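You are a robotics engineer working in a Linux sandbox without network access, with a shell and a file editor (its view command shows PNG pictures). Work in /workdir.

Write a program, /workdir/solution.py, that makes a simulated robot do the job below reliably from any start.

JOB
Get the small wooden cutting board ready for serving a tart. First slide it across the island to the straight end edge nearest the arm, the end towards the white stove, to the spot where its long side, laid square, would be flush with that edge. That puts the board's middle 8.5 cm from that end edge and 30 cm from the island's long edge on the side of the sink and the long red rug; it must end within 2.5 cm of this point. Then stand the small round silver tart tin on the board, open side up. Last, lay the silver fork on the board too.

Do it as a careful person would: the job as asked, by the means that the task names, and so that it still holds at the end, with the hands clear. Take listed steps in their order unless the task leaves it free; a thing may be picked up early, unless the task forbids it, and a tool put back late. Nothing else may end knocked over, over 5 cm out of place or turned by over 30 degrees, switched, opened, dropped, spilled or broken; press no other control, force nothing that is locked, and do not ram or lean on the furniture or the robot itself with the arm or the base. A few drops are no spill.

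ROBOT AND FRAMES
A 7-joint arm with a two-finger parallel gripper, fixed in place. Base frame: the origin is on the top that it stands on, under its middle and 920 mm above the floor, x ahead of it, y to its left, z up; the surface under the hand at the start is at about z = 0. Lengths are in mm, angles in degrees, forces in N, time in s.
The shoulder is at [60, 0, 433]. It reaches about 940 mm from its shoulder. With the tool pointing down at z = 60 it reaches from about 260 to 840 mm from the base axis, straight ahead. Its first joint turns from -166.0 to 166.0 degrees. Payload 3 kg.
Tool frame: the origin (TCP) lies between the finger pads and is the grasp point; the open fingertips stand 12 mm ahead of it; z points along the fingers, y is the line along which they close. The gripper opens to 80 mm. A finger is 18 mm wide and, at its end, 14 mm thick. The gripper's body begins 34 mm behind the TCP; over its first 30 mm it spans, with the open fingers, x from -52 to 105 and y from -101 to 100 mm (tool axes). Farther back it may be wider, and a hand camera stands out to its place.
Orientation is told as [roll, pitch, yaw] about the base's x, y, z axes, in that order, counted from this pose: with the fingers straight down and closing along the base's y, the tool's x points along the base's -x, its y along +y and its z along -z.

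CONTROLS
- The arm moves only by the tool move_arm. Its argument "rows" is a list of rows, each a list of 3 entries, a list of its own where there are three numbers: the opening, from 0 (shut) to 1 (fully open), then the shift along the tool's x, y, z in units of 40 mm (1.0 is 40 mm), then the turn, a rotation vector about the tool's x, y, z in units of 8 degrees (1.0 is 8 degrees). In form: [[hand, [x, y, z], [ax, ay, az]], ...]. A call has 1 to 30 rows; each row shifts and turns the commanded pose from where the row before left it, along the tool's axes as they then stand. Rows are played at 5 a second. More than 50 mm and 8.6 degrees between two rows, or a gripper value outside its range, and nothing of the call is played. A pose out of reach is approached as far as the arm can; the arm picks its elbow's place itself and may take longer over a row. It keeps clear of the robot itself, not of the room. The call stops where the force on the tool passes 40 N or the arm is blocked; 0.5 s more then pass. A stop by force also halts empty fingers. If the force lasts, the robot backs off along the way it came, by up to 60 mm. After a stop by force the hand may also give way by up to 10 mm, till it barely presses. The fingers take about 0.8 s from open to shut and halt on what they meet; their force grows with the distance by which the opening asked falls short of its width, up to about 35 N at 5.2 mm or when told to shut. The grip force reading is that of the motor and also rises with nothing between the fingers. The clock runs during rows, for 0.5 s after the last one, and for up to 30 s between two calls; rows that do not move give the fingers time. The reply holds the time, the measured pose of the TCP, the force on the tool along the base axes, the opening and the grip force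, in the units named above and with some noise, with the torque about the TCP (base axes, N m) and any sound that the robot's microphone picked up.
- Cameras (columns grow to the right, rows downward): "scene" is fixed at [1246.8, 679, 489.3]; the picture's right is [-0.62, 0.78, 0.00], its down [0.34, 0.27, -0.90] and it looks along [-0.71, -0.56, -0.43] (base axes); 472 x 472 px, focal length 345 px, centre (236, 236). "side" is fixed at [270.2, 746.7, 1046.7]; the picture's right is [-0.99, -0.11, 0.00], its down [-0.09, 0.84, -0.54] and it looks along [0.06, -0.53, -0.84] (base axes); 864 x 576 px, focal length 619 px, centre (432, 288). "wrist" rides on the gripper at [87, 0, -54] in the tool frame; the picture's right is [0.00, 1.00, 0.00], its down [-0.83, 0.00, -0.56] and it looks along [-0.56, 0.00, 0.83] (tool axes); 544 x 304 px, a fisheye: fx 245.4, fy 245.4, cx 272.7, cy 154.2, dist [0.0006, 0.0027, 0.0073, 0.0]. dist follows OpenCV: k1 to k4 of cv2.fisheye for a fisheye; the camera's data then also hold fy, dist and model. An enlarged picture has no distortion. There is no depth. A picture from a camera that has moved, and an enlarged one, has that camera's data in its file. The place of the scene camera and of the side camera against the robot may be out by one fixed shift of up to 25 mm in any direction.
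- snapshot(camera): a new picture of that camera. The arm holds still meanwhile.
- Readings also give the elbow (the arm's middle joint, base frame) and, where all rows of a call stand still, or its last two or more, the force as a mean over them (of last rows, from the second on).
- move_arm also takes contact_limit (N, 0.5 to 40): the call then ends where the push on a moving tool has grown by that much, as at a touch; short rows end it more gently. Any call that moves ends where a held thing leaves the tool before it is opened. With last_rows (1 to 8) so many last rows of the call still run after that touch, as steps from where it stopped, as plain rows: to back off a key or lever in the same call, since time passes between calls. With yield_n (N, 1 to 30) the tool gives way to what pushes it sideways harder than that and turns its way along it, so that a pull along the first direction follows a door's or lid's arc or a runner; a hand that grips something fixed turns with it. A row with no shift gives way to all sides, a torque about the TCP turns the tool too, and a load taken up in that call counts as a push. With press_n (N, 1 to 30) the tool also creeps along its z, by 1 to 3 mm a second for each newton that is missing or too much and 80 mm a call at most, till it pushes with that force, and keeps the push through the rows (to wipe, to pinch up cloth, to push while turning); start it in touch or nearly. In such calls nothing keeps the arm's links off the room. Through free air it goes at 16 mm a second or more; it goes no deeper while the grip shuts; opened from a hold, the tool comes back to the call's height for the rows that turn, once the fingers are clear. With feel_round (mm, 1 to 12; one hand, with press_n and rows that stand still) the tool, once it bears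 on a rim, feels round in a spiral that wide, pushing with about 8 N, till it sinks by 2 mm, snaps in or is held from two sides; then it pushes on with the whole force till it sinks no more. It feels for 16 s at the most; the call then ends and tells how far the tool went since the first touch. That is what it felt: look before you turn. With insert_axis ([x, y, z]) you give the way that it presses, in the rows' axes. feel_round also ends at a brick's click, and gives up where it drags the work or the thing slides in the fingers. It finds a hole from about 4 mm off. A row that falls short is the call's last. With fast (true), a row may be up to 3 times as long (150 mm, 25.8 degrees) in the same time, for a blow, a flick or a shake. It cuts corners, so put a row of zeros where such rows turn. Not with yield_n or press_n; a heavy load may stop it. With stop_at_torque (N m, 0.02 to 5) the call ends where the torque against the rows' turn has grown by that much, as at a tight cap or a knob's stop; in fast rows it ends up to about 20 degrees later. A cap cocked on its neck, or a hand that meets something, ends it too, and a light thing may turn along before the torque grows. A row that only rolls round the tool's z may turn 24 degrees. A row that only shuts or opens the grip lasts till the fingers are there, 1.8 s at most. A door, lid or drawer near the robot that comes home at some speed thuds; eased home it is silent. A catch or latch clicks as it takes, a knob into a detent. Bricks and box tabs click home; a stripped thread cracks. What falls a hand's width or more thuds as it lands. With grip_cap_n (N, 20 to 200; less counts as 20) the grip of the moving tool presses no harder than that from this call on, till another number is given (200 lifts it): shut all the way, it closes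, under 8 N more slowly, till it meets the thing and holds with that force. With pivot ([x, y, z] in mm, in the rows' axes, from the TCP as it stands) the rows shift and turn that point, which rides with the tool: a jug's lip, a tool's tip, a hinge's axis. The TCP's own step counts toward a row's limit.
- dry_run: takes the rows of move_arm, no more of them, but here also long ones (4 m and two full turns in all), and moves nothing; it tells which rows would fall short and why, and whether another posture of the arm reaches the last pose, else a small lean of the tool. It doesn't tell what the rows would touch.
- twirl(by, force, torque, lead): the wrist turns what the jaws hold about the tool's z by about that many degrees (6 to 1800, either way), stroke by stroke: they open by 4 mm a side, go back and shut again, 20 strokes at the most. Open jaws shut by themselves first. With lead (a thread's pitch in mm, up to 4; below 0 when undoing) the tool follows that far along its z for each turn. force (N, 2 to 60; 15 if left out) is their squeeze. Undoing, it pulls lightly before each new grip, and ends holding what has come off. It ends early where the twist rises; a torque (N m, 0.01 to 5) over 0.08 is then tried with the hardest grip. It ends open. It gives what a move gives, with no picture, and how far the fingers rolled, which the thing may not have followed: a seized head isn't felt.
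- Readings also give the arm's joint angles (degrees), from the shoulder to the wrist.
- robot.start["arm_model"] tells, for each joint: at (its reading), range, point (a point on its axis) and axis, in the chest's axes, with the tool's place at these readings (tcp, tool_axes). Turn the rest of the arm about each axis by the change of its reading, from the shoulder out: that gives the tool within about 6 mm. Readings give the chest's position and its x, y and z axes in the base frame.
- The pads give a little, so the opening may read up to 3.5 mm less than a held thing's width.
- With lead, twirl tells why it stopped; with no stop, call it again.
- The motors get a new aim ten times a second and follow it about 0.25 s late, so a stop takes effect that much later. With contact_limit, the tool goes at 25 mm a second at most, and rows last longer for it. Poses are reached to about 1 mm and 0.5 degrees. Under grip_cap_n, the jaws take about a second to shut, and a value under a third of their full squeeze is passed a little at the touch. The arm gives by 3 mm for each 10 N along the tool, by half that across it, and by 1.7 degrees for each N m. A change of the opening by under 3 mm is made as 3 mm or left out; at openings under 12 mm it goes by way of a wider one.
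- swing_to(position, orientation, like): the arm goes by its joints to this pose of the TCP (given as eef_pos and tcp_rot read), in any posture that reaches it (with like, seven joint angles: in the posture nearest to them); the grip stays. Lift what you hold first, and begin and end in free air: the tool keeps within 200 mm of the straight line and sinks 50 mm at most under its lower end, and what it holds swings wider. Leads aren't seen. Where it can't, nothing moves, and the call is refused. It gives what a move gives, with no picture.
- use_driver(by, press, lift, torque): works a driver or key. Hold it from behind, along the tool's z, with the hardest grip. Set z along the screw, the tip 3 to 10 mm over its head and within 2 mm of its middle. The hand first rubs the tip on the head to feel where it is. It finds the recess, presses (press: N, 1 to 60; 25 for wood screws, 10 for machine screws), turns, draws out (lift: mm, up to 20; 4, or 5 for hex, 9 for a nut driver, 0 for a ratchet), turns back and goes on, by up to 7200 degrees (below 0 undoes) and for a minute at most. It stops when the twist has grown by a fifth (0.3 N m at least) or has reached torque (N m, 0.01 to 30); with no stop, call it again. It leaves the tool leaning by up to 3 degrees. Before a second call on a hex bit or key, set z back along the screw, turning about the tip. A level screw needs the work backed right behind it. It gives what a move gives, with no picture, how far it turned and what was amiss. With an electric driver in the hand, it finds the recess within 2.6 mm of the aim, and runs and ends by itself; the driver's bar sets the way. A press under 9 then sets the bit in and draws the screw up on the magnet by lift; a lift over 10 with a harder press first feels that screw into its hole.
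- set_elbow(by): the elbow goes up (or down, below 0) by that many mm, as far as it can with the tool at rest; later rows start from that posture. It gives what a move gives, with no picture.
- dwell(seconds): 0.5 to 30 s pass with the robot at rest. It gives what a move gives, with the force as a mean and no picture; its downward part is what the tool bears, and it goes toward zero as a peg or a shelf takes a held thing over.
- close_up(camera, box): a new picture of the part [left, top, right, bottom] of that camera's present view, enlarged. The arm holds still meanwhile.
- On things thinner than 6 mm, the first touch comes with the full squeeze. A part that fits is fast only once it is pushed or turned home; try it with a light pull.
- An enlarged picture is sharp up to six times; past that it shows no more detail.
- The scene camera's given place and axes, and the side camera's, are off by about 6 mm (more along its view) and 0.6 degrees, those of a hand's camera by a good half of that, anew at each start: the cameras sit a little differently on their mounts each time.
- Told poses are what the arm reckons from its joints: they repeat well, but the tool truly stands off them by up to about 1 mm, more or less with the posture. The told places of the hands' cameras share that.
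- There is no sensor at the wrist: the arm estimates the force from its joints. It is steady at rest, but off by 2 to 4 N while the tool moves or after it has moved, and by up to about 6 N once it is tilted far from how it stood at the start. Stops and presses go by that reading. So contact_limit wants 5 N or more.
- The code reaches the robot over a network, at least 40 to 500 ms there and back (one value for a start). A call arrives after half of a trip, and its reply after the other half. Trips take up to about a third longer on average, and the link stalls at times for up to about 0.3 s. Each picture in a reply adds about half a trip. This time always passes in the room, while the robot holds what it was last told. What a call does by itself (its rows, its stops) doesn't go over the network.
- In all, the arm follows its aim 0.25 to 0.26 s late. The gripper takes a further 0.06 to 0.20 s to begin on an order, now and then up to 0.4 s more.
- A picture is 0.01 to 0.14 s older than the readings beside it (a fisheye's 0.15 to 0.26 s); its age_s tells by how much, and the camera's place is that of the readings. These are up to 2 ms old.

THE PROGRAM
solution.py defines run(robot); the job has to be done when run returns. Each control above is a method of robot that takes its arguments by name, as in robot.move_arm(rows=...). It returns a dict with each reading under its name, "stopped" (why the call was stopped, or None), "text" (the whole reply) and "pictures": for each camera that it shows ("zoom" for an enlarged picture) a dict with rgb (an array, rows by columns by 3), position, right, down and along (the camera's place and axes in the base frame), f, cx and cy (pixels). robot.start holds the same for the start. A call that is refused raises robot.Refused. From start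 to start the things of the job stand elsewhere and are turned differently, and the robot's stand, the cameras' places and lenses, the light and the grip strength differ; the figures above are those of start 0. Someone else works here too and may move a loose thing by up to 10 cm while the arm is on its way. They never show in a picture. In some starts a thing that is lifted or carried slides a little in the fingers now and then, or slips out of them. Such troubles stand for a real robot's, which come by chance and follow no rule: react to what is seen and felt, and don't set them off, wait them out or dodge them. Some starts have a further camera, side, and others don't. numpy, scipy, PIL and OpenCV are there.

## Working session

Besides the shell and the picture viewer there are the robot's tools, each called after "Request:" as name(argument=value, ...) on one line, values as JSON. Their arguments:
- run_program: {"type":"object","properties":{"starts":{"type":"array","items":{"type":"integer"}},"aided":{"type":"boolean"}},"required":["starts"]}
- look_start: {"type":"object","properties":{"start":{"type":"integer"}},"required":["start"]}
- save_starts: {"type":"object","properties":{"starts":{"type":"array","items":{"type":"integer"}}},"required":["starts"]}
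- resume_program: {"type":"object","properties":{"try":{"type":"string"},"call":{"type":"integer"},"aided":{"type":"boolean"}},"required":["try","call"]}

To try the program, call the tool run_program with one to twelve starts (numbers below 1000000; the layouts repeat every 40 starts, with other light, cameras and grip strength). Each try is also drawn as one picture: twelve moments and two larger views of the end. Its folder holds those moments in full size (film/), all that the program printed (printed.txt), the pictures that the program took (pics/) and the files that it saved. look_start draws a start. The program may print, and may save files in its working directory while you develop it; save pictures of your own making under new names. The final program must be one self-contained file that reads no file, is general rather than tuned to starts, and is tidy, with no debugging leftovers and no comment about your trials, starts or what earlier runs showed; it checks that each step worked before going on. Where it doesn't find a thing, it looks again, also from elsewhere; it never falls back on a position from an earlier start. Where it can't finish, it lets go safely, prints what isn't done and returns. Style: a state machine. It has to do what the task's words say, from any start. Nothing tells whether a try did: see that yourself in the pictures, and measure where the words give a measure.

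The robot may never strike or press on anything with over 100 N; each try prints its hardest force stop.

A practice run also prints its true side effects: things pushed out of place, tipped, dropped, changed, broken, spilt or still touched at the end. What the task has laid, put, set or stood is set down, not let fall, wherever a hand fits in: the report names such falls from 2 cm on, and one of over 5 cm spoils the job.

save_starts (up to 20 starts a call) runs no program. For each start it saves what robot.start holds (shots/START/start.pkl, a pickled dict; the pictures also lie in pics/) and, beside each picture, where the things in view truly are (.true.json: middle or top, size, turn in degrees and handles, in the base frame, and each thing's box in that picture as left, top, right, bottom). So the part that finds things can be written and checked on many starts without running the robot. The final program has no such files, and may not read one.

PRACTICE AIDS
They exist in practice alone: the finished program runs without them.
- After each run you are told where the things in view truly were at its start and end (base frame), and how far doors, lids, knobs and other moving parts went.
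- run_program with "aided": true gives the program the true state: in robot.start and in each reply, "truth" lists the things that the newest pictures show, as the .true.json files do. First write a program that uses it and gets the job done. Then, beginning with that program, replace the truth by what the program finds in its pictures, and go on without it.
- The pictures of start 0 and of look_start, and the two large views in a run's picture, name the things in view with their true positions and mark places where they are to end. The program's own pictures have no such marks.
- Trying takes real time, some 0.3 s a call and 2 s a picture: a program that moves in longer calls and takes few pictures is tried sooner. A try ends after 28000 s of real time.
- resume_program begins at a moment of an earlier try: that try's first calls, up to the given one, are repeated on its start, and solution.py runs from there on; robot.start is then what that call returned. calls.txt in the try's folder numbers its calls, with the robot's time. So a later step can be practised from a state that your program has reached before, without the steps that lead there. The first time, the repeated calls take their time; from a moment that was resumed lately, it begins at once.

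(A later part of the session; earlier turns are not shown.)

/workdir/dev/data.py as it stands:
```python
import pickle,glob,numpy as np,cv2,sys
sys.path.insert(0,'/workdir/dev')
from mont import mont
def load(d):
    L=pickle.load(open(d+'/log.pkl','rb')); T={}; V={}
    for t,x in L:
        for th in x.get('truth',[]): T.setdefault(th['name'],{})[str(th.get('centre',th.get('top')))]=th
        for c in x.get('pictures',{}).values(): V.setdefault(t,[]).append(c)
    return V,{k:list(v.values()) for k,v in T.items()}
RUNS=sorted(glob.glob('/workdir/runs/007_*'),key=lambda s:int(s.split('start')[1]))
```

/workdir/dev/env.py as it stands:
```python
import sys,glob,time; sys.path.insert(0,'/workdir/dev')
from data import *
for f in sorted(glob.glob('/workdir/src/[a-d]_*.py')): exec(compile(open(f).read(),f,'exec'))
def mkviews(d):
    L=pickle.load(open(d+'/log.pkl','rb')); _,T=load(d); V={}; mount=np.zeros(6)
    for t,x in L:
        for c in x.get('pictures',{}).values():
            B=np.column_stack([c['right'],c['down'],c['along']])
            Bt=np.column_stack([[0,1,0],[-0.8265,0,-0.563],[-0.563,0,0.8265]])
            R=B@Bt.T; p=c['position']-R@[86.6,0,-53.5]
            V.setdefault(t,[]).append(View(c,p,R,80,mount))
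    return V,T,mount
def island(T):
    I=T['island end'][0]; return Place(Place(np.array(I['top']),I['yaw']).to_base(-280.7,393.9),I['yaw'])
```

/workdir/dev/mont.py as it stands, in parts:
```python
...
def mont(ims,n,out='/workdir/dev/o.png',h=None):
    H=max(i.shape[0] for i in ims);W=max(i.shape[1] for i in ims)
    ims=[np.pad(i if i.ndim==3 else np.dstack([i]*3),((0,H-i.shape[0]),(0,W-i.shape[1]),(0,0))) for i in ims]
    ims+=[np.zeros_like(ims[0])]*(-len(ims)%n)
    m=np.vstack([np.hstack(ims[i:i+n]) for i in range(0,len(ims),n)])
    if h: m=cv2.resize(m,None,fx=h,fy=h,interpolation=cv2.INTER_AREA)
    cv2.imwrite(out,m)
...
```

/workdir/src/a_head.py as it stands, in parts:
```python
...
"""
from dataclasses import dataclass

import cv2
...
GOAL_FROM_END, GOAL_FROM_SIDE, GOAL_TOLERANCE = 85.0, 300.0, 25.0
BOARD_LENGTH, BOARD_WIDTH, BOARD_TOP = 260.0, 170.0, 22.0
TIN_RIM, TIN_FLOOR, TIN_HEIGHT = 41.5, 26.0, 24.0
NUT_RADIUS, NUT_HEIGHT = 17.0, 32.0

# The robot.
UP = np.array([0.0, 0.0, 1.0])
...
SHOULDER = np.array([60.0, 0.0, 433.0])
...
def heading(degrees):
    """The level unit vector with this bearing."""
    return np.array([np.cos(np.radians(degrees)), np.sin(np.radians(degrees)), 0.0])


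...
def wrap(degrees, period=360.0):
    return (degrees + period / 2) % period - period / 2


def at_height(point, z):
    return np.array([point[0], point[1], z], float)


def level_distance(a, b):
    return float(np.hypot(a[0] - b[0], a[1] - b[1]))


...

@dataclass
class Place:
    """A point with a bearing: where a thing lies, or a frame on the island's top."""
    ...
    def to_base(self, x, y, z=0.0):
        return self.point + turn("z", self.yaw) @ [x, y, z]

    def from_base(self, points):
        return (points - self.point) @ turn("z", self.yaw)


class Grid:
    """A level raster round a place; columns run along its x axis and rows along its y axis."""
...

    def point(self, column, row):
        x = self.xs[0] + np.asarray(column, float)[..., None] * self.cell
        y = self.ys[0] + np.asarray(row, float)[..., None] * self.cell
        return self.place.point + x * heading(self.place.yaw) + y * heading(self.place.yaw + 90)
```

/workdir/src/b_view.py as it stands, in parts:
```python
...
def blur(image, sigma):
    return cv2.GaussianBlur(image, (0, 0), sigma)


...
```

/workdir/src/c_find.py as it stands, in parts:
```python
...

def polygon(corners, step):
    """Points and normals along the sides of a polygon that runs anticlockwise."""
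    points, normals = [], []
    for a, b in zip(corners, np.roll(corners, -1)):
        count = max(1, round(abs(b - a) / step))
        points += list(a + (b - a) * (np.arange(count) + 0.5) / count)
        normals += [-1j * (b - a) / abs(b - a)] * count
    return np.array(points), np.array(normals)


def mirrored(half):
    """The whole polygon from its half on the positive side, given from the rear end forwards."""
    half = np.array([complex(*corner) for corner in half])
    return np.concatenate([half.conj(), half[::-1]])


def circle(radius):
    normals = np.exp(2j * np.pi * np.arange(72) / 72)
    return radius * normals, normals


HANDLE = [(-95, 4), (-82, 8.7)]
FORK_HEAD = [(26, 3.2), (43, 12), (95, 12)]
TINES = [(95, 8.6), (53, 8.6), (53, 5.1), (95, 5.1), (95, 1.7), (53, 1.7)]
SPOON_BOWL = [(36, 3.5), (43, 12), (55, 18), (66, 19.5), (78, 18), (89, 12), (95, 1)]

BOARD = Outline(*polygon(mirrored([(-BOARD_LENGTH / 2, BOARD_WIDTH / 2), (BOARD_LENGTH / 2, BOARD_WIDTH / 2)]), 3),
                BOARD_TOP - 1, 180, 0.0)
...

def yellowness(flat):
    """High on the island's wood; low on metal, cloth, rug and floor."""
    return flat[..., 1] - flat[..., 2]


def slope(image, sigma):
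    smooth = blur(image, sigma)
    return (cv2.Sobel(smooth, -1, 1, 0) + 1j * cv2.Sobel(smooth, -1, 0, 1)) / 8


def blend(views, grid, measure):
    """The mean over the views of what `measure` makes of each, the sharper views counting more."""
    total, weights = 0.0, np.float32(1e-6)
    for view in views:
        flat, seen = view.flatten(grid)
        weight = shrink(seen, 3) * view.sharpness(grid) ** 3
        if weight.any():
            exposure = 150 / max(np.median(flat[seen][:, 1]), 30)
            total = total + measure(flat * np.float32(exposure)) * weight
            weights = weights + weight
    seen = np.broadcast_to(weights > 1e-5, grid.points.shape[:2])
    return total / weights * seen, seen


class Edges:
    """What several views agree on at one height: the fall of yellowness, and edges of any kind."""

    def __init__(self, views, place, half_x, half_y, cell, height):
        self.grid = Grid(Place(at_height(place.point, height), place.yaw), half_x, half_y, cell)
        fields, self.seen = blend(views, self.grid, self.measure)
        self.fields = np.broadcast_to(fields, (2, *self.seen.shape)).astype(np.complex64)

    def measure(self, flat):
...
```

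View /workdir/dev/o.png

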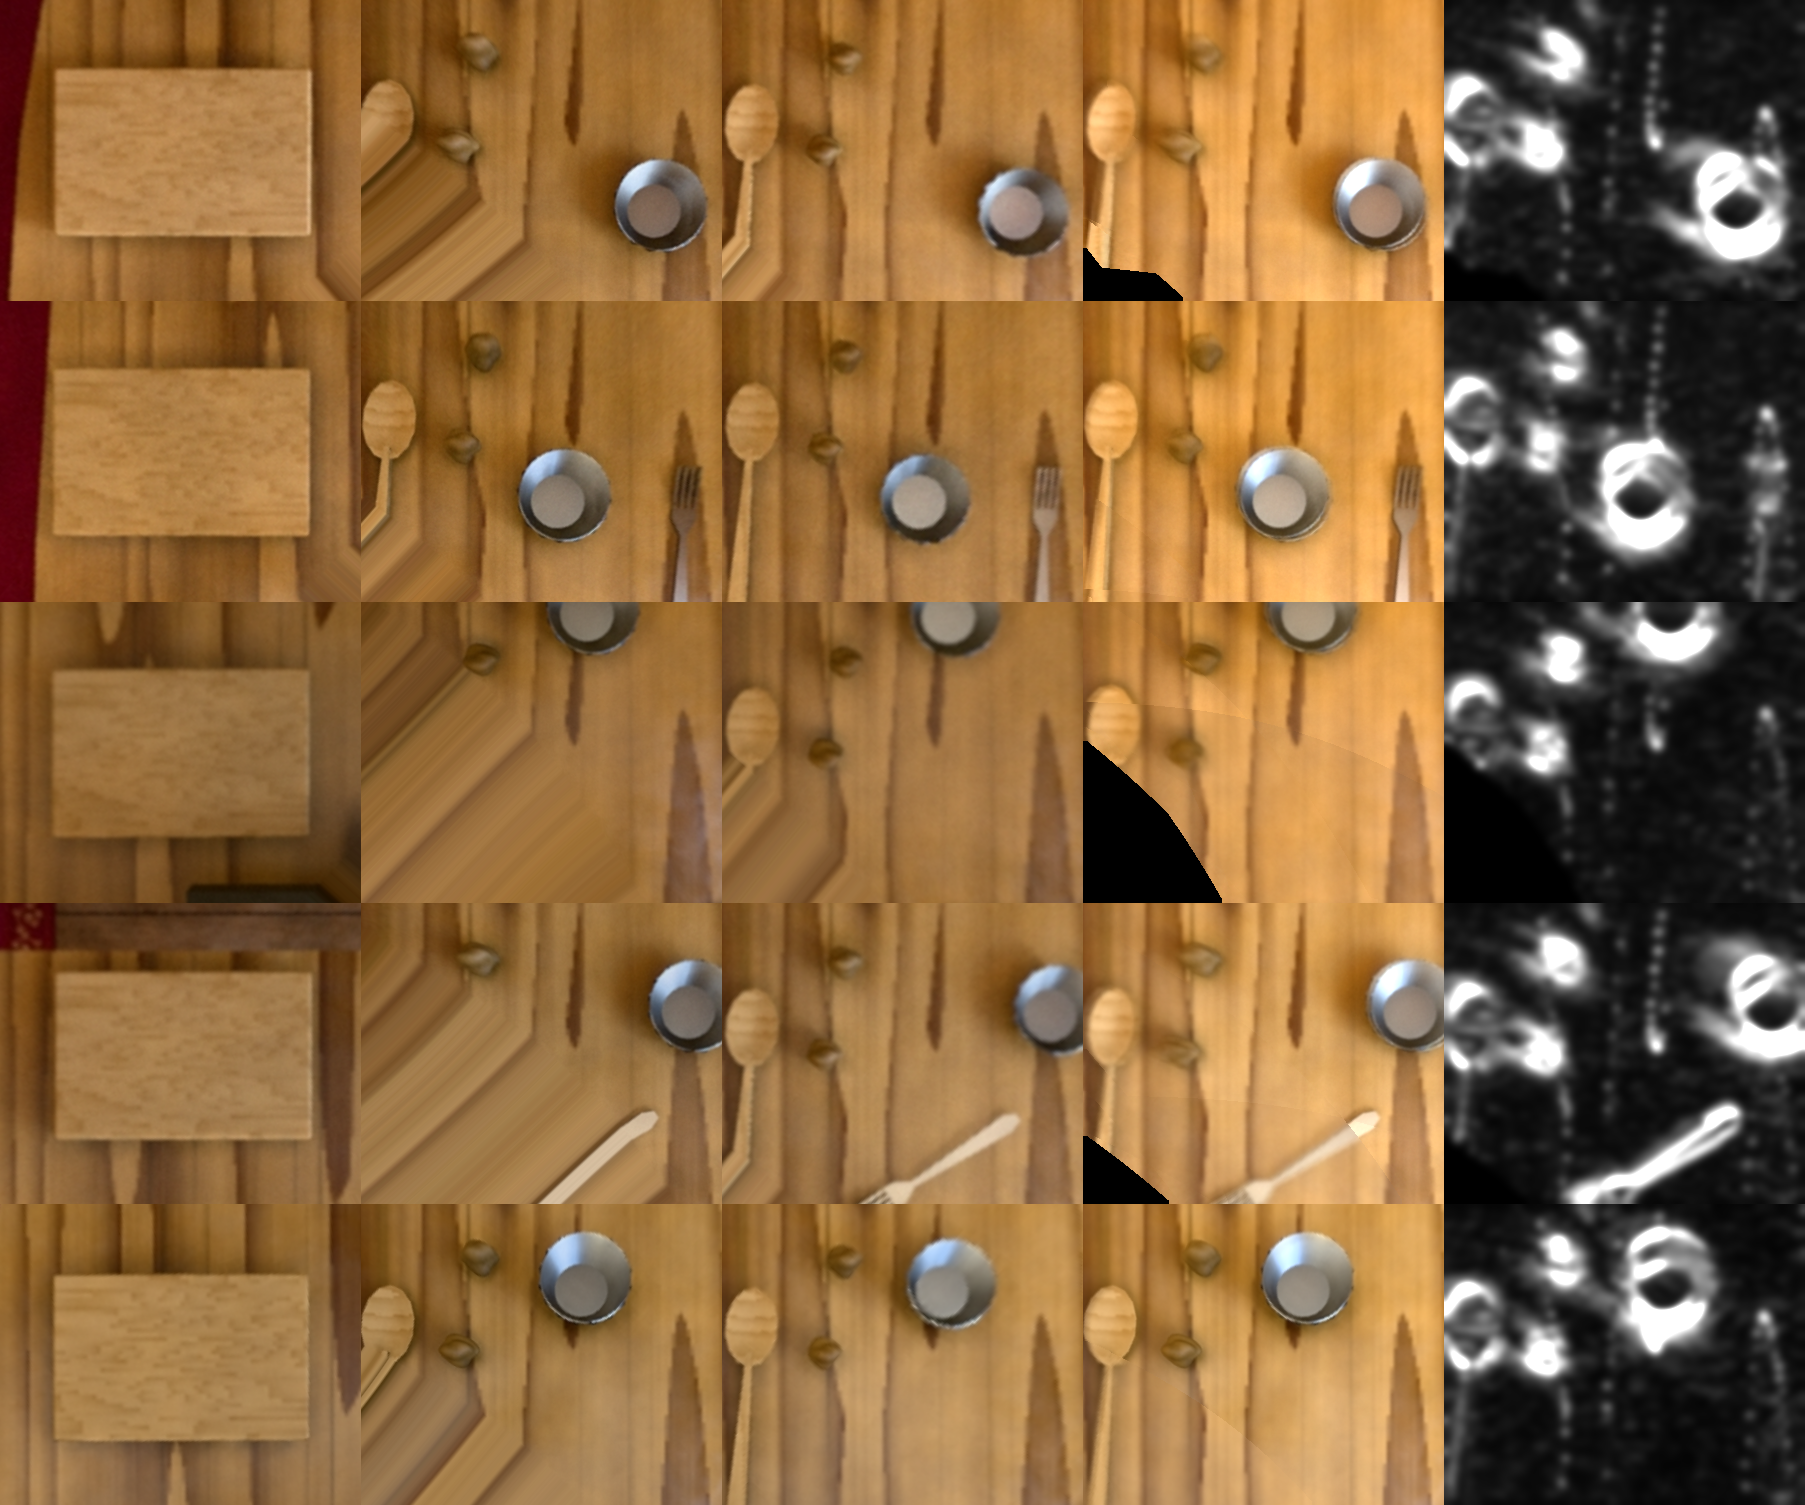

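```bash
cd /workdir; python3 - <<'E'
s=open('src/a_head.py').read()
s=s.replace("NUT_RADIUS, NUT_HEIGHT = 17.0, 32.0\n","CUTLERY_HEIGHT, CLUTTER_HEIGHT = 9.0, 34.0\n").replace("from dataclasses import dataclass\n","from dataclasses import dataclass, replace\nfrom itertools import product\nfrom typing import Callable\n")
open('src/a_head.py','w').write(s)
s=open('src/c_find.py').read()
a=s.index('@dataclass'); b=s.index('def polygon')
s=s[:a]+'''def yellowness(flat):
    """High on the island's wood; low on metal, cloth, rug and floor."""
    return flat[..., 1] - flat[..., 2]


def darkness(flat):
    """Low on the board's pale top; higher in the shade round it."""
    return -flat[..., 0]


@dataclass
class Outline:
    """Points on a thing's edges with their outward normals, both as complex numbers."""
    points: np.ndarray
    normals: np.ndarray
    height: float
    period: float       # the turn after which it looks the same; 0 if it is round
    tone: Callable      # what rises from the thing to its surroundings
    tone_share: float   # how much that rise counts, against edges of any kind


'''+s[b:]
a=s.index('BOARD = Outline'); b=s.index('def slope')
s=s[:a]+'''BOARD_SIDE = [(-BOARD_LENGTH / 2, BOARD_WIDTH / 2), (BOARD_LENGTH / 2, BOARD_WIDTH / 2)]

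BOARD = Outline(*polygon(mirrored(BOARD_SIDE), 3), BOARD_TOP - 1, 180, darkness, 0.65)
TIN = Outline(*circle(TIN_RIM), TIN_HEIGHT, 0, yellowness, 0.6)
TIN_INSIDE = Outline(*circle(TIN_FLOOR), 2, 0, yellowness, 0.0)
FORK = Outline(*polygon(mirrored(HANDLE + FORK_HEAD), 2), 4, 360, yellowness, 0.7)
FORK_TINES = Outline(*polygon(mirrored(TINES), 1.5), 6, 360, yellowness, 0.3)
SPOON = Outline(*polygon(mirrored(HANDLE + SPOON_BOWL), 2), 4, 360, yellowness, 0.7)


'''+s[b:]
s=s.replace("95, 1)]\n\nBOARD_SIDE","95, 1)]\nBOARD_SIDE")
s=s.replace("TINES = [(95, 8.6), (53, 8.6), (53, 5.1), (95, 5.1), (95, 1.7), (53, 1.7)]","TINES = [(52, 12), (95, 12), (95, 8.6), (53, 8.6), (53, 5.1), (95, 5.1), (95, 1.7), (53, 1.7)]")
a=s.index('class Edges')
s=s[:a]+'''class Matcher:
    """Looks for one outline in the edges that several views agree on, round a given place."""

    def __init__(self, outline, views, place, half_x, half_y, cell):
        self.outline, self.level = outline, place.point[2]
        self.grid = Grid(Place(place.point + outline.height * UP, place.yaw), half_x, half_y, cell)
        fields, seen = blend(views, self.grid, self.edges)
        self.fields = np.broadcast_to(fields, (2, *seen.shape)).astype(np.complex64)

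    def edges(self, flat):
        """Two fields: the rise of the outline's tone, and edges of any kind as doubled angles."""
        wide = max(4.0, 10 / self.grid.cell)
        channels = yellowness(flat), 0.6 * flat.mean(axis=-1), 0.6 * (flat[..., 0] - flat[..., 1])
        slopes = [slope(channel, 1.0) for channel in channels]
        energy = sum(np.abs(s) ** 2 for s in slopes)
        lines = sum(s ** 2 for s in slopes) / (energy + blur(energy, wide) + 2.0)
        lines -= blur(lines.real, wide) + 1j * blur(lines.imag, wide)
        rise = slope(self.outline.tone(flat), 1.0)
        energy = np.abs(rise) ** 2
        rise /= np.sqrt(energy + blur(energy, wide) + 4.0)
        return np.stack([self.outline.tone_share * rise, 1.5 * (1 - self.outline.tone_share) * lines])

    def turned(self, yaw):
        spin = np.exp(1j * np.radians(yaw - self.grid.place.yaw))
        return self.outline.points * spin / self.grid.cell, self.outline.normals * spin

    def score(self, place):
        """How well the outline fits at that place: near 0 by chance, near 1 at best."""
        cells, normals = self.turned(place.yaw)
        column, row = self.grid.cells(place.point)
        rise, lines = (map_coordinates(field, [row + cells.imag, column + cells.real], order=1)
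                       for field in self.fields)
        return float(np.mean(rise * normals.conj() + lines * normals.conj() ** 2).real)

    def refine(self, place):
        """The best fit next to that place."""
        def moved(step):
            return Place(place.point + [step[0], step[1], 0], place.yaw + step[2] * bool(self.outline.period))

        simplex = np.vstack([np.zeros(3), np.diag([self.grid.cell, self.grid.cell, 1.0])])
        found = minimize(lambda step: -self.score(moved(step)), simplex[0], method="Nelder-Mead",
                         options=dict(initial_simplex=simplex, xatol=0.1, fatol=1e-3))
        return replace(moved(found.x), score=-found.fun)

    def search(self, count=1, allowed=None):
        """The best places for the outline, the best first."""
        rows, columns = self.fields.shape[1:]
        margin = int(np.abs(self.outline.points).max() / self.grid.cell) + 2
        shape = [fft.next_fast_len(max(n, margin) + margin) for n in (rows, columns)]
        spectra = fft.fft2(self.fields, shape)
        best, best_yaw = np.full((rows, columns), -1.0), np.zeros((rows, columns))
        for yaw in self.grid.place.yaw + np.arange(0, self.outline.period or 1, 2.0):
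            cells, normals = self.turned(yaw)
            index = np.round(cells.imag).astype(int), np.round(cells.real).astype(int)
            kernels = np.zeros((2, *shape), np.complex64)
            np.add.at(kernels[0], index, normals / len(cells))
            np.add.at(kernels[1], index, normals ** 2 / len(cells))
            fit = fft.ifft2((spectra * fft.fft2(kernels).conj()).sum(axis=0)).real[:rows, :columns]
            best_yaw[fit > best] = yaw
            best = np.maximum(best, fit)
        if allowed is not None:
            best[~allowed(self.grid.points)] = -1
        peaks = np.argwhere(best == maximum_filter(best, 2 * int(30 / self.grid.cell) + 1))
        peaks = peaks[np.argsort(-best[tuple(peaks.T)])[:count]]
        places = [self.refine(Place(at_height(self.grid.point(column, row), self.level), best_yaw[row, column]))
                  for row, column in peaks]
        return sorted(places, key=lambda place: -place.score)


def woodiness(views, place, half_x, half_y):
    """How strongly a patch is coloured like wood: over 0.3 on wood, far less on cloth or metal."""
    share, seen = blend(views, Grid(place, half_x, half_y, 3.0), lambda flat: yellowness(flat) / (flat[..., 1] + 1))
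    return float(np.median(share[seen])) if seen.any() else 0.0

'''
open('src/c_find.py','w').write(s)
s=open('src/a_head.py').read()
s=s.replace('''    def point(self, column, row):''','''    def cells(self, points):
        x, y, _ = np.moveaxis(self.place.from_base(points), -1, 0)
        return (x - self.xs[0]) / self.cell, (y - self.ys[0]) / self.cell

    def point(self, column, row):''')
open('src/a_head.py','w').write(s)
E
cat > src/d_island.py <<'E'

# ---------------------------------------------------------------------------- the island

def drop_off(views, grid, direction):
    """At each cell, how sharply the wood's colour ends on going that way (1 is +x, 1j is +y)."""
    fall, seen = blend(views, grid, lambda flat: -(slope(yellowness(flat), 1.2) * np.conj(direction)).real)
    return fall * seen


def fit_edge(along, across, fall, degree):
    """A polynomial through the steepest fall of each line of `fall`, and the share that lies on it."""
    strong = fall.max(axis=1) > 0.3 * np.percentile(fall.max(axis=1), 75)
    along, found = along[strong], across[fall.argmax(axis=1)][strong]
    if len(along) < 20:
        return None, 0.0
    picks = np.random.default_rng(0)
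    trials = [np.polyfit(along[i], found[i], degree)
              for i in (picks.choice(len(along), degree + 1, replace=False) for _ in range(200))]
    near = max((np.abs(np.polyval(trial, along) - found) < 3 for trial in trials), key=np.sum)
    return np.polyfit(along[near], found[near], degree), near.sum() / len(fall)


def guess_goal(views):
    """A first goal from afar. Its x axis runs along the end edge, away from the sink's side,
    and its y axis points over the end edge, which lies across the wood's grain."""
    foot = at_height(SHOULDER, 0)
    grain, seen = blend(views, Grid(Place(foot), 700, 700, 3.0),
                        lambda flat: np.exp(2j * np.angle(slope(flat[..., 0], 1.0))) * (yellowness(flat) > 45))
    across_grain = np.degrees(np.angle(np.sum(grain * seen))) / 2
    ends = []
    for yaw in (across_grain, across_grain + 180):
        grid = Grid(Place(foot + 750 * heading(yaw + 90), yaw), 350, 400, 4.0)
        profile = blur(drop_off(views, grid, 1j), 1.5).mean(axis=1)
        ends.append(Place(grid.place.to_base(0, grid.ys[profile.argmax()]), yaw, profile.max()))
    end = max(ends, key=lambda place: place.score)
    grid = Grid(Place(end.to_base(-500, -GOAL_FROM_END), end.yaw), 400, 40, 4.0)
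    profile = blur(drop_off(views, grid, -1), 1.5).mean(axis=0)
    if min(end.score, profile.max()) < 1.5:
        return None
    return Place(grid.place.to_base(grid.xs[profile.argmax()] + GOAL_FROM_SIDE, 0), end.yaw)


def measure_goal(views, goal):
    """The goal from a fit of the straight end edge and the bowed long edge; None if they don't show."""
    grid = Grid(Place(goal.to_base(50, GOAL_FROM_END), goal.yaw), 300, 45, 1.5)
    line, share = fit_edge(grid.xs, grid.ys, drop_off(views, grid, 1j).T, 1)
    if share < 0.3:
        return None
    end = Place(grid.place.to_base(0, line[1]), goal.yaw + np.degrees(np.arctan(line[0])))
    grid = Grid(Place(end.to_base(-50 - GOAL_FROM_SIDE, -GOAL_FROM_END), end.yaw), 60, 75, 1.5)
    line, share = fit_edge(grid.ys, grid.xs, drop_off(views, grid, -1), 1)
    if share < 0.4:
        return None
    return Place(grid.place.to_base(line[1] + GOAL_FROM_SIDE, 0), end.yaw)


def on_island(goal, points, margin=0.0):
    x, y, _ = np.moveaxis(goal.from_base(points), -1, 0)
    return (y < GOAL_FROM_END - margin) & (x > margin - GOAL_FROM_SIDE)


def on_board(board, points, margin=0.0):
    x, y, _ = np.moveaxis(np.abs(board.from_base(points)), -1, 0)
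    return (x < BOARD_LENGTH / 2 - margin) & (y < BOARD_WIDTH / 2 - margin)


class Heights:
    """A map of how high things stand round a place, for keeping the hand clear of them."""

    def __init__(self, goal, centre):
        self.goal = goal
        self.grid = Grid(Place(at_height(centre, 0), goal.yaw), 240, 240, 2.0)
        self.map = np.zeros(self.grid.points.shape[:2], np.float32)

    def add_clutter(self, views):
        """Whatever breaks the run of the grain is a thing; of these only cutlery counts as flat."""
        across, _ = blend(views, self.grid, lambda flat: np.abs(slope(np.log(flat.mean(axis=-1) + 20), 1.0).imag))
        things = (blur(np.asarray(across, np.float32), 2.5) > 0.028) & on_island(self.goal, self.grid.points, 20)
        self.map[things] = CLUTTER_HEIGHT
        for outline in (FORK, SPOON):
            for place in Matcher(outline, views, self.grid.place, 240, 240, 2.0).search(2):
                if place.score > 0.4:
                    near = self.covered(outline, place, 14)
                    self.map[near] = np.minimum(self.map[near], CUTLERY_HEIGHT)

    def covered(self, outline, place, margin):
        spots = place.to_base(0, 0) + np.outer(outline.points.real, heading(place.yaw)) \
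            + np.outer(outline.points.imag, heading(place.yaw + 90))
        corners = np.round(np.column_stack(self.grid.cells(spots))).astype(np.int32)
        mask = cv2.fillPoly(np.zeros(self.map.shape, np.uint8), [corners], 1)
        return cv2.polylines(mask, [corners], True, 1, 1 + int(2 * margin / self.grid.cell)) > 0

    def set(self, outline, place, height, margin=0.0):
        self.map[self.covered(outline, place, margin)] = height

    def overlap(self, points):
        """How far, summed up, the points would dip into things or come too near them."""
        column, row = self.grid.cells(points)
        height = map_coordinates(maximum_filter(self.map, 9), [row, column], order=0)
        return float(np.maximum(height - points[:, 2], 0).sum())

E
cat > dev/t_det.py <<'E'
from env import *
M=pickle.load(open('mounts.pkl','rb')); ims=[]
def err(p,t,per): return '%.2f d%.1f a%.1f'%(p.score,level_distance(p.point,t['centre']),wrap(p.yaw-t['yaw'],per) if per else 0)
ge=lambda g:g and (I.from_base(g.point)[:2].round(1).tolist(),round(float(wrap(g.yaw-I.yaw)),1))
for d in RUNS:
    V,T,m=mkviews(d); m[:]=M[d][2]; I=island(T); t=time.time()
    g=guess_goal(V['ring1']); print(d[-7:],'goal',ge(g),ge(measure_goal(V['ring1'],g)),ge(measure_goal(V['board'][1:],g)))
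    C=Place(I.to_base(240,-280),I.yaw); on=lambda P:on_island(I,P)
    b=Matcher(BOARD,V['ring1'],C,620,420,3).search(2,allowed=on); B=T['bread board'][0]
    b2=Matcher(BOARD,V['board'][:1],b[0],240,200,2).search(2)
    print('   board',[err(p,B,180) for p in b],[err(p,B,180) for p in b2],'wood %.2f cloth %.2f'%(woodiness(V['board'][:1],b2[0],100,60),woodiness(V['ring1'],Place(I.to_base(280,-290),I.yaw),100,60)))
    b=Matcher(FORK,V['ring1'],C,620,420,2.5).search(12,allowed=on); B=T['silver fork'][0]
    print('   fork ',[err(p,B,360)+' w%.2f'%w for p in b for w in [woodiness(V['ring1'],p,90,45)] if w>.3][:3],end=' ')
    for n in ('silver fork','silver soup spoon'):
        B=T[n][0]; P=Place(np.array(B['centre'])*[1,1,0],B['yaw'])
        f=Matcher(FORK,V[n+'z'][:1],P,125,40,1.).search(1)[0]
        print(n[-5:],err(f,B,360),'tines %.2f'%Matcher(FORK_TINES,V[n+'z'][:1],f,110,30,.5).refine(f).score,end=' ')
    print()
    H=Heights(I,T['tart tin'][0]['centre']); H.add_clutter(V['ring2']+V['tart tin'][:1])
    f,_=blend(V['ring2'],H.grid,lambda f:np.moveaxis(f,-1,0)); f=np.moveaxis(f,0,-1)[...,::-1].clip(0,255).astype('u1').copy()
    f[H.map>5,0]=255; f[H.map>20,1]=0; ims.append(f[::-1])
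mont(ims,6)
E
cd dev; python3 t_det.py
```

```text
_start0 goal ([-2.7, 1.4], -0.0) ([-1.0, 1.6], -0.0) ([-0.8, 2.2], 0.1)
   board ['0.76 d1.7 a-0.0', '0.49 d48.7 a0.0'] ['0.81 d1.6 a-0.0', '0.52 d49.3 a-0.0'] wood 0.44 cloth 0.18
   fork  ['0.62 d6.4 a0.1 w0.43', '0.53 d120.5 a12.6 w0.36', '0.50 d295.1 a91.0 w0.47']  fork 0.72 d2.7 a-0.2 tines 0.63 spoon 0.48 d2.6 a-0.0 tines 0.03 
_start1 goal ([7.7, -0.7], 0.1) ([3.1, 0.7], -0.2) ([1.9, 0.7], -0.1)
   board ['0.77 d5.9 a-0.2', '0.47 d183.1 a-0.9'] ['0.79 d4.4 a-0.2', '0.51 d57.6 a-0.2'] wood 0.40 cloth 0.17
   fork  ['0.66 d2.5 a0.1 w0.38', '0.51 d242.5 a89.5 w0.48', '0.51 d61.5 a10.9 w0.34']  fork 0.71 d1.2 a0.2 tines 0.46 spoon 0.53 d1.0 a0.0 tines 0.11 
_start3 goal ([0.8, 1.4], 0.0) ([0.4, 2.5], -0.3) ([0.7, 1.7], -0.1)
   board ['0.62 d2.5 a-0.6', '0.40 d416.7 a-88.8'] ['0.71 d1.1 a-0.1', '0.40 d42.1 a-0.1'] wood 0.31 cloth 0.10
   fork  ['0.63 d3.2 a-0.1 w0.36', '0.51 d240.1 a103.1 w0.39', '0.48 d867.4 a-70.5 w0.49']  fork 0.74 d2.1 a-0.1 tines 0.58 spoon 0.52 d0.4 a-0.2 tines 0.02 
_start4 goal ([2.2, 1.3], 0.0) ([1.3, 2.6], -0.3) ([0.4, 2.9], -0.0)
   board ['0.73 d1.9 a0.0', '0.48 d48.7 a0.0'] ['0.72 d0.3 a0.0', '0.57 d37.8 a0.0'] wood 0.45 cloth 0.23
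   fork  ['0.57 d160.5 a-81.1 w0.42', '0.56 d0.7 a-1.0 w0.53', '0.52 d811.7 a2.1 w0.50']  fork 0.68 d2.2 a-0.9 tines 0.56 spoon 0.59 d1.8 a0.3 tines 0.04 
_start5 goal ([1.7, 2.1], -0.3) ([0.5, 0.4], -0.1) ([-1.1, 2.0], 0.1)
   board ['0.66 d2.1 a-0.0', '0.46 d54.7 a0.0'] ['0.78 d1.1 a-0.0', '0.43 d64.2 a89.5'] wood 0.43 cloth 0.21
   fork  ['0.54 d312.3 a85.8 w0.45', '0.51 d822.9 a-87.2 w0.51', '0.50 d977.2 a-90.4 w0.58']  fork 0.79 d2.9 a0.1 tines 0.58 spoon 0.57 d2.8 a0.1 tines 0.09 
_start7 goal ([-0.2, 0.1], -0.6) ([1.0, 0.2], -0.0) ([1.3, 0.6], -0.0)
   board ['0.74 d1.8 a-0.0', '0.43 d60.7 a-0.4'] ['0.71 d1.9 a-0.0', '0.49 d69.3 a-0.1'] wood 0.34 cloth 0.15
   fork  ['0.69 d2.3 a-0.2 w0.32', '0.53 d211.3 a76.3 w0.36']  fork 0.85 d2.8 a0.0 tines 0.75 spoon 0.60 d1.9 a0.0 tines 0.09 
_start8 goal ([3.9, -2.0], -0.6) ([-0.1, -0.6], -0.4) ([1.9, -1.4], 0.1)
   board ['0.69 d4.5 a-0.4', '0.40 d63.6 a-0.5'] ['0.79 d5.4 a-0.4', '0.55 d35.2 a-0.3'] wood 0.38 cloth 0.15
   fork  ['0.67 d4.5 a-0.6 w0.40', '0.53 d146.7 a153.8 w0.31', '0.52 d712.9 a-123.4 w0.42']  fork 0.81 d1.0 a-0.5 tines 0.58 spoon 0.54 d1.0 a0.1 tines 0.13 
_start9 goal ([2.4, -2.4], -0.1) ([1.5, -3.5], -0.0) ([0.9, -0.5], 0.1)
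   board ['0.72 d6.2 a0.2', '0.42 d78.0 a-1.0'] ['0.63 d2.6 a0.2', '0.44 d61.2 a0.1'] wood 0.39 cloth 0.19
   fork  ['0.65 d7.9 a0.2 w0.41', '0.58 d94.1 a-0.2 w0.34', '0.53 d790.3 a83.1 w0.36']  fork 0.85 d1.3 a0.0 tines 0.73 spoon 0.61 d1.6 a0.3 tines 0.09 
start11 goal ([6.3, -2.4], -0.1) ([4.7, -1.3], -0.3) ([3.2, 1.1], 0.0)
   board ['0.73 d5.6 a-0.1', '0.49 d64.6 a89.9'] ['0.72 d6.8 a-0.1', '0.47 d64.8 a-0.1'] wood 0.44 cloth 0.24
   fork  ['0.69 d5.2 a-0.2 w0.48', '0.59 d78.6 a-174.6 w0.43', '0.52 d230.2 a-95.2 w0.52']  fork 0.87 d0.6 a-0.2 tines 0.71 spoon 0.65 d0.4 a-0.0 tines 0.06 
start12 goal ([-5.5, 4.4], 0.3) ([-4.5, 2.4], 0.3) ([-4.4, 1.9], 0.3)
   board ['0.77 d3.2 a0.2', '0.41 d88.0 a-0.4'] ['0.77 d4.9 a0.3', '0.46 d74.4 a0.2'] wood 0.40 cloth 0.21
   fork  ['0.57 d3.2 a0.9 w0.47', '0.56 d217.4 a-8.0 w0.35', '0.53 d313.5 a71.1 w0.43']  fork 0.78 d5.4 a0.6 tines 0.66 spoon 0.56 d4.9 a0.5 tines 0.06 
start14 goal ([2.5, 2.3], -0.4) ([2.0, 2.5], -0.3) ([1.6, 2.3], -0.1)
   board ['0.76 d2.7 a-0.4', '0.47 d42.6 a-0.5'] ['0.74 d1.1 a-0.1', '0.53 d46.7 a-0.5'] wood 0.42 cloth 0.18
   fork  ['0.69 d2.8 a-0.6 w0.36', '0.53 d281.7 a96.6 w0.43', '0.52 d404.8 a-76.1 w0.38']  fork 0.81 d2.1 a-0.2 tines 0.67 spoon 0.54 d2.6 a-0.1 tines 0.10 
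start15 goal ([4.8, 3.6], 0.0) ([2.1, 1.3], -0.1) ([0.1, 2.0], 0.0)
   board ['0.80 d5.1 a0.0', '0.47 d66.3 a-0.4'] ['0.85 d1.7 a0.0', '0.52 d55.9 a0.0'] wood 0.44 cloth 0.23
   fork  ['0.57 d2.0 a0.2 w0.43', '0.56 d721.4 a93.4 w0.58', '0.52 d876.8 a-84.6 w0.66']  fork 0.71 d1.2 a0.3 tines 0.48 spoon 0.58 d0.6 a0.1 tines 0.11 
```

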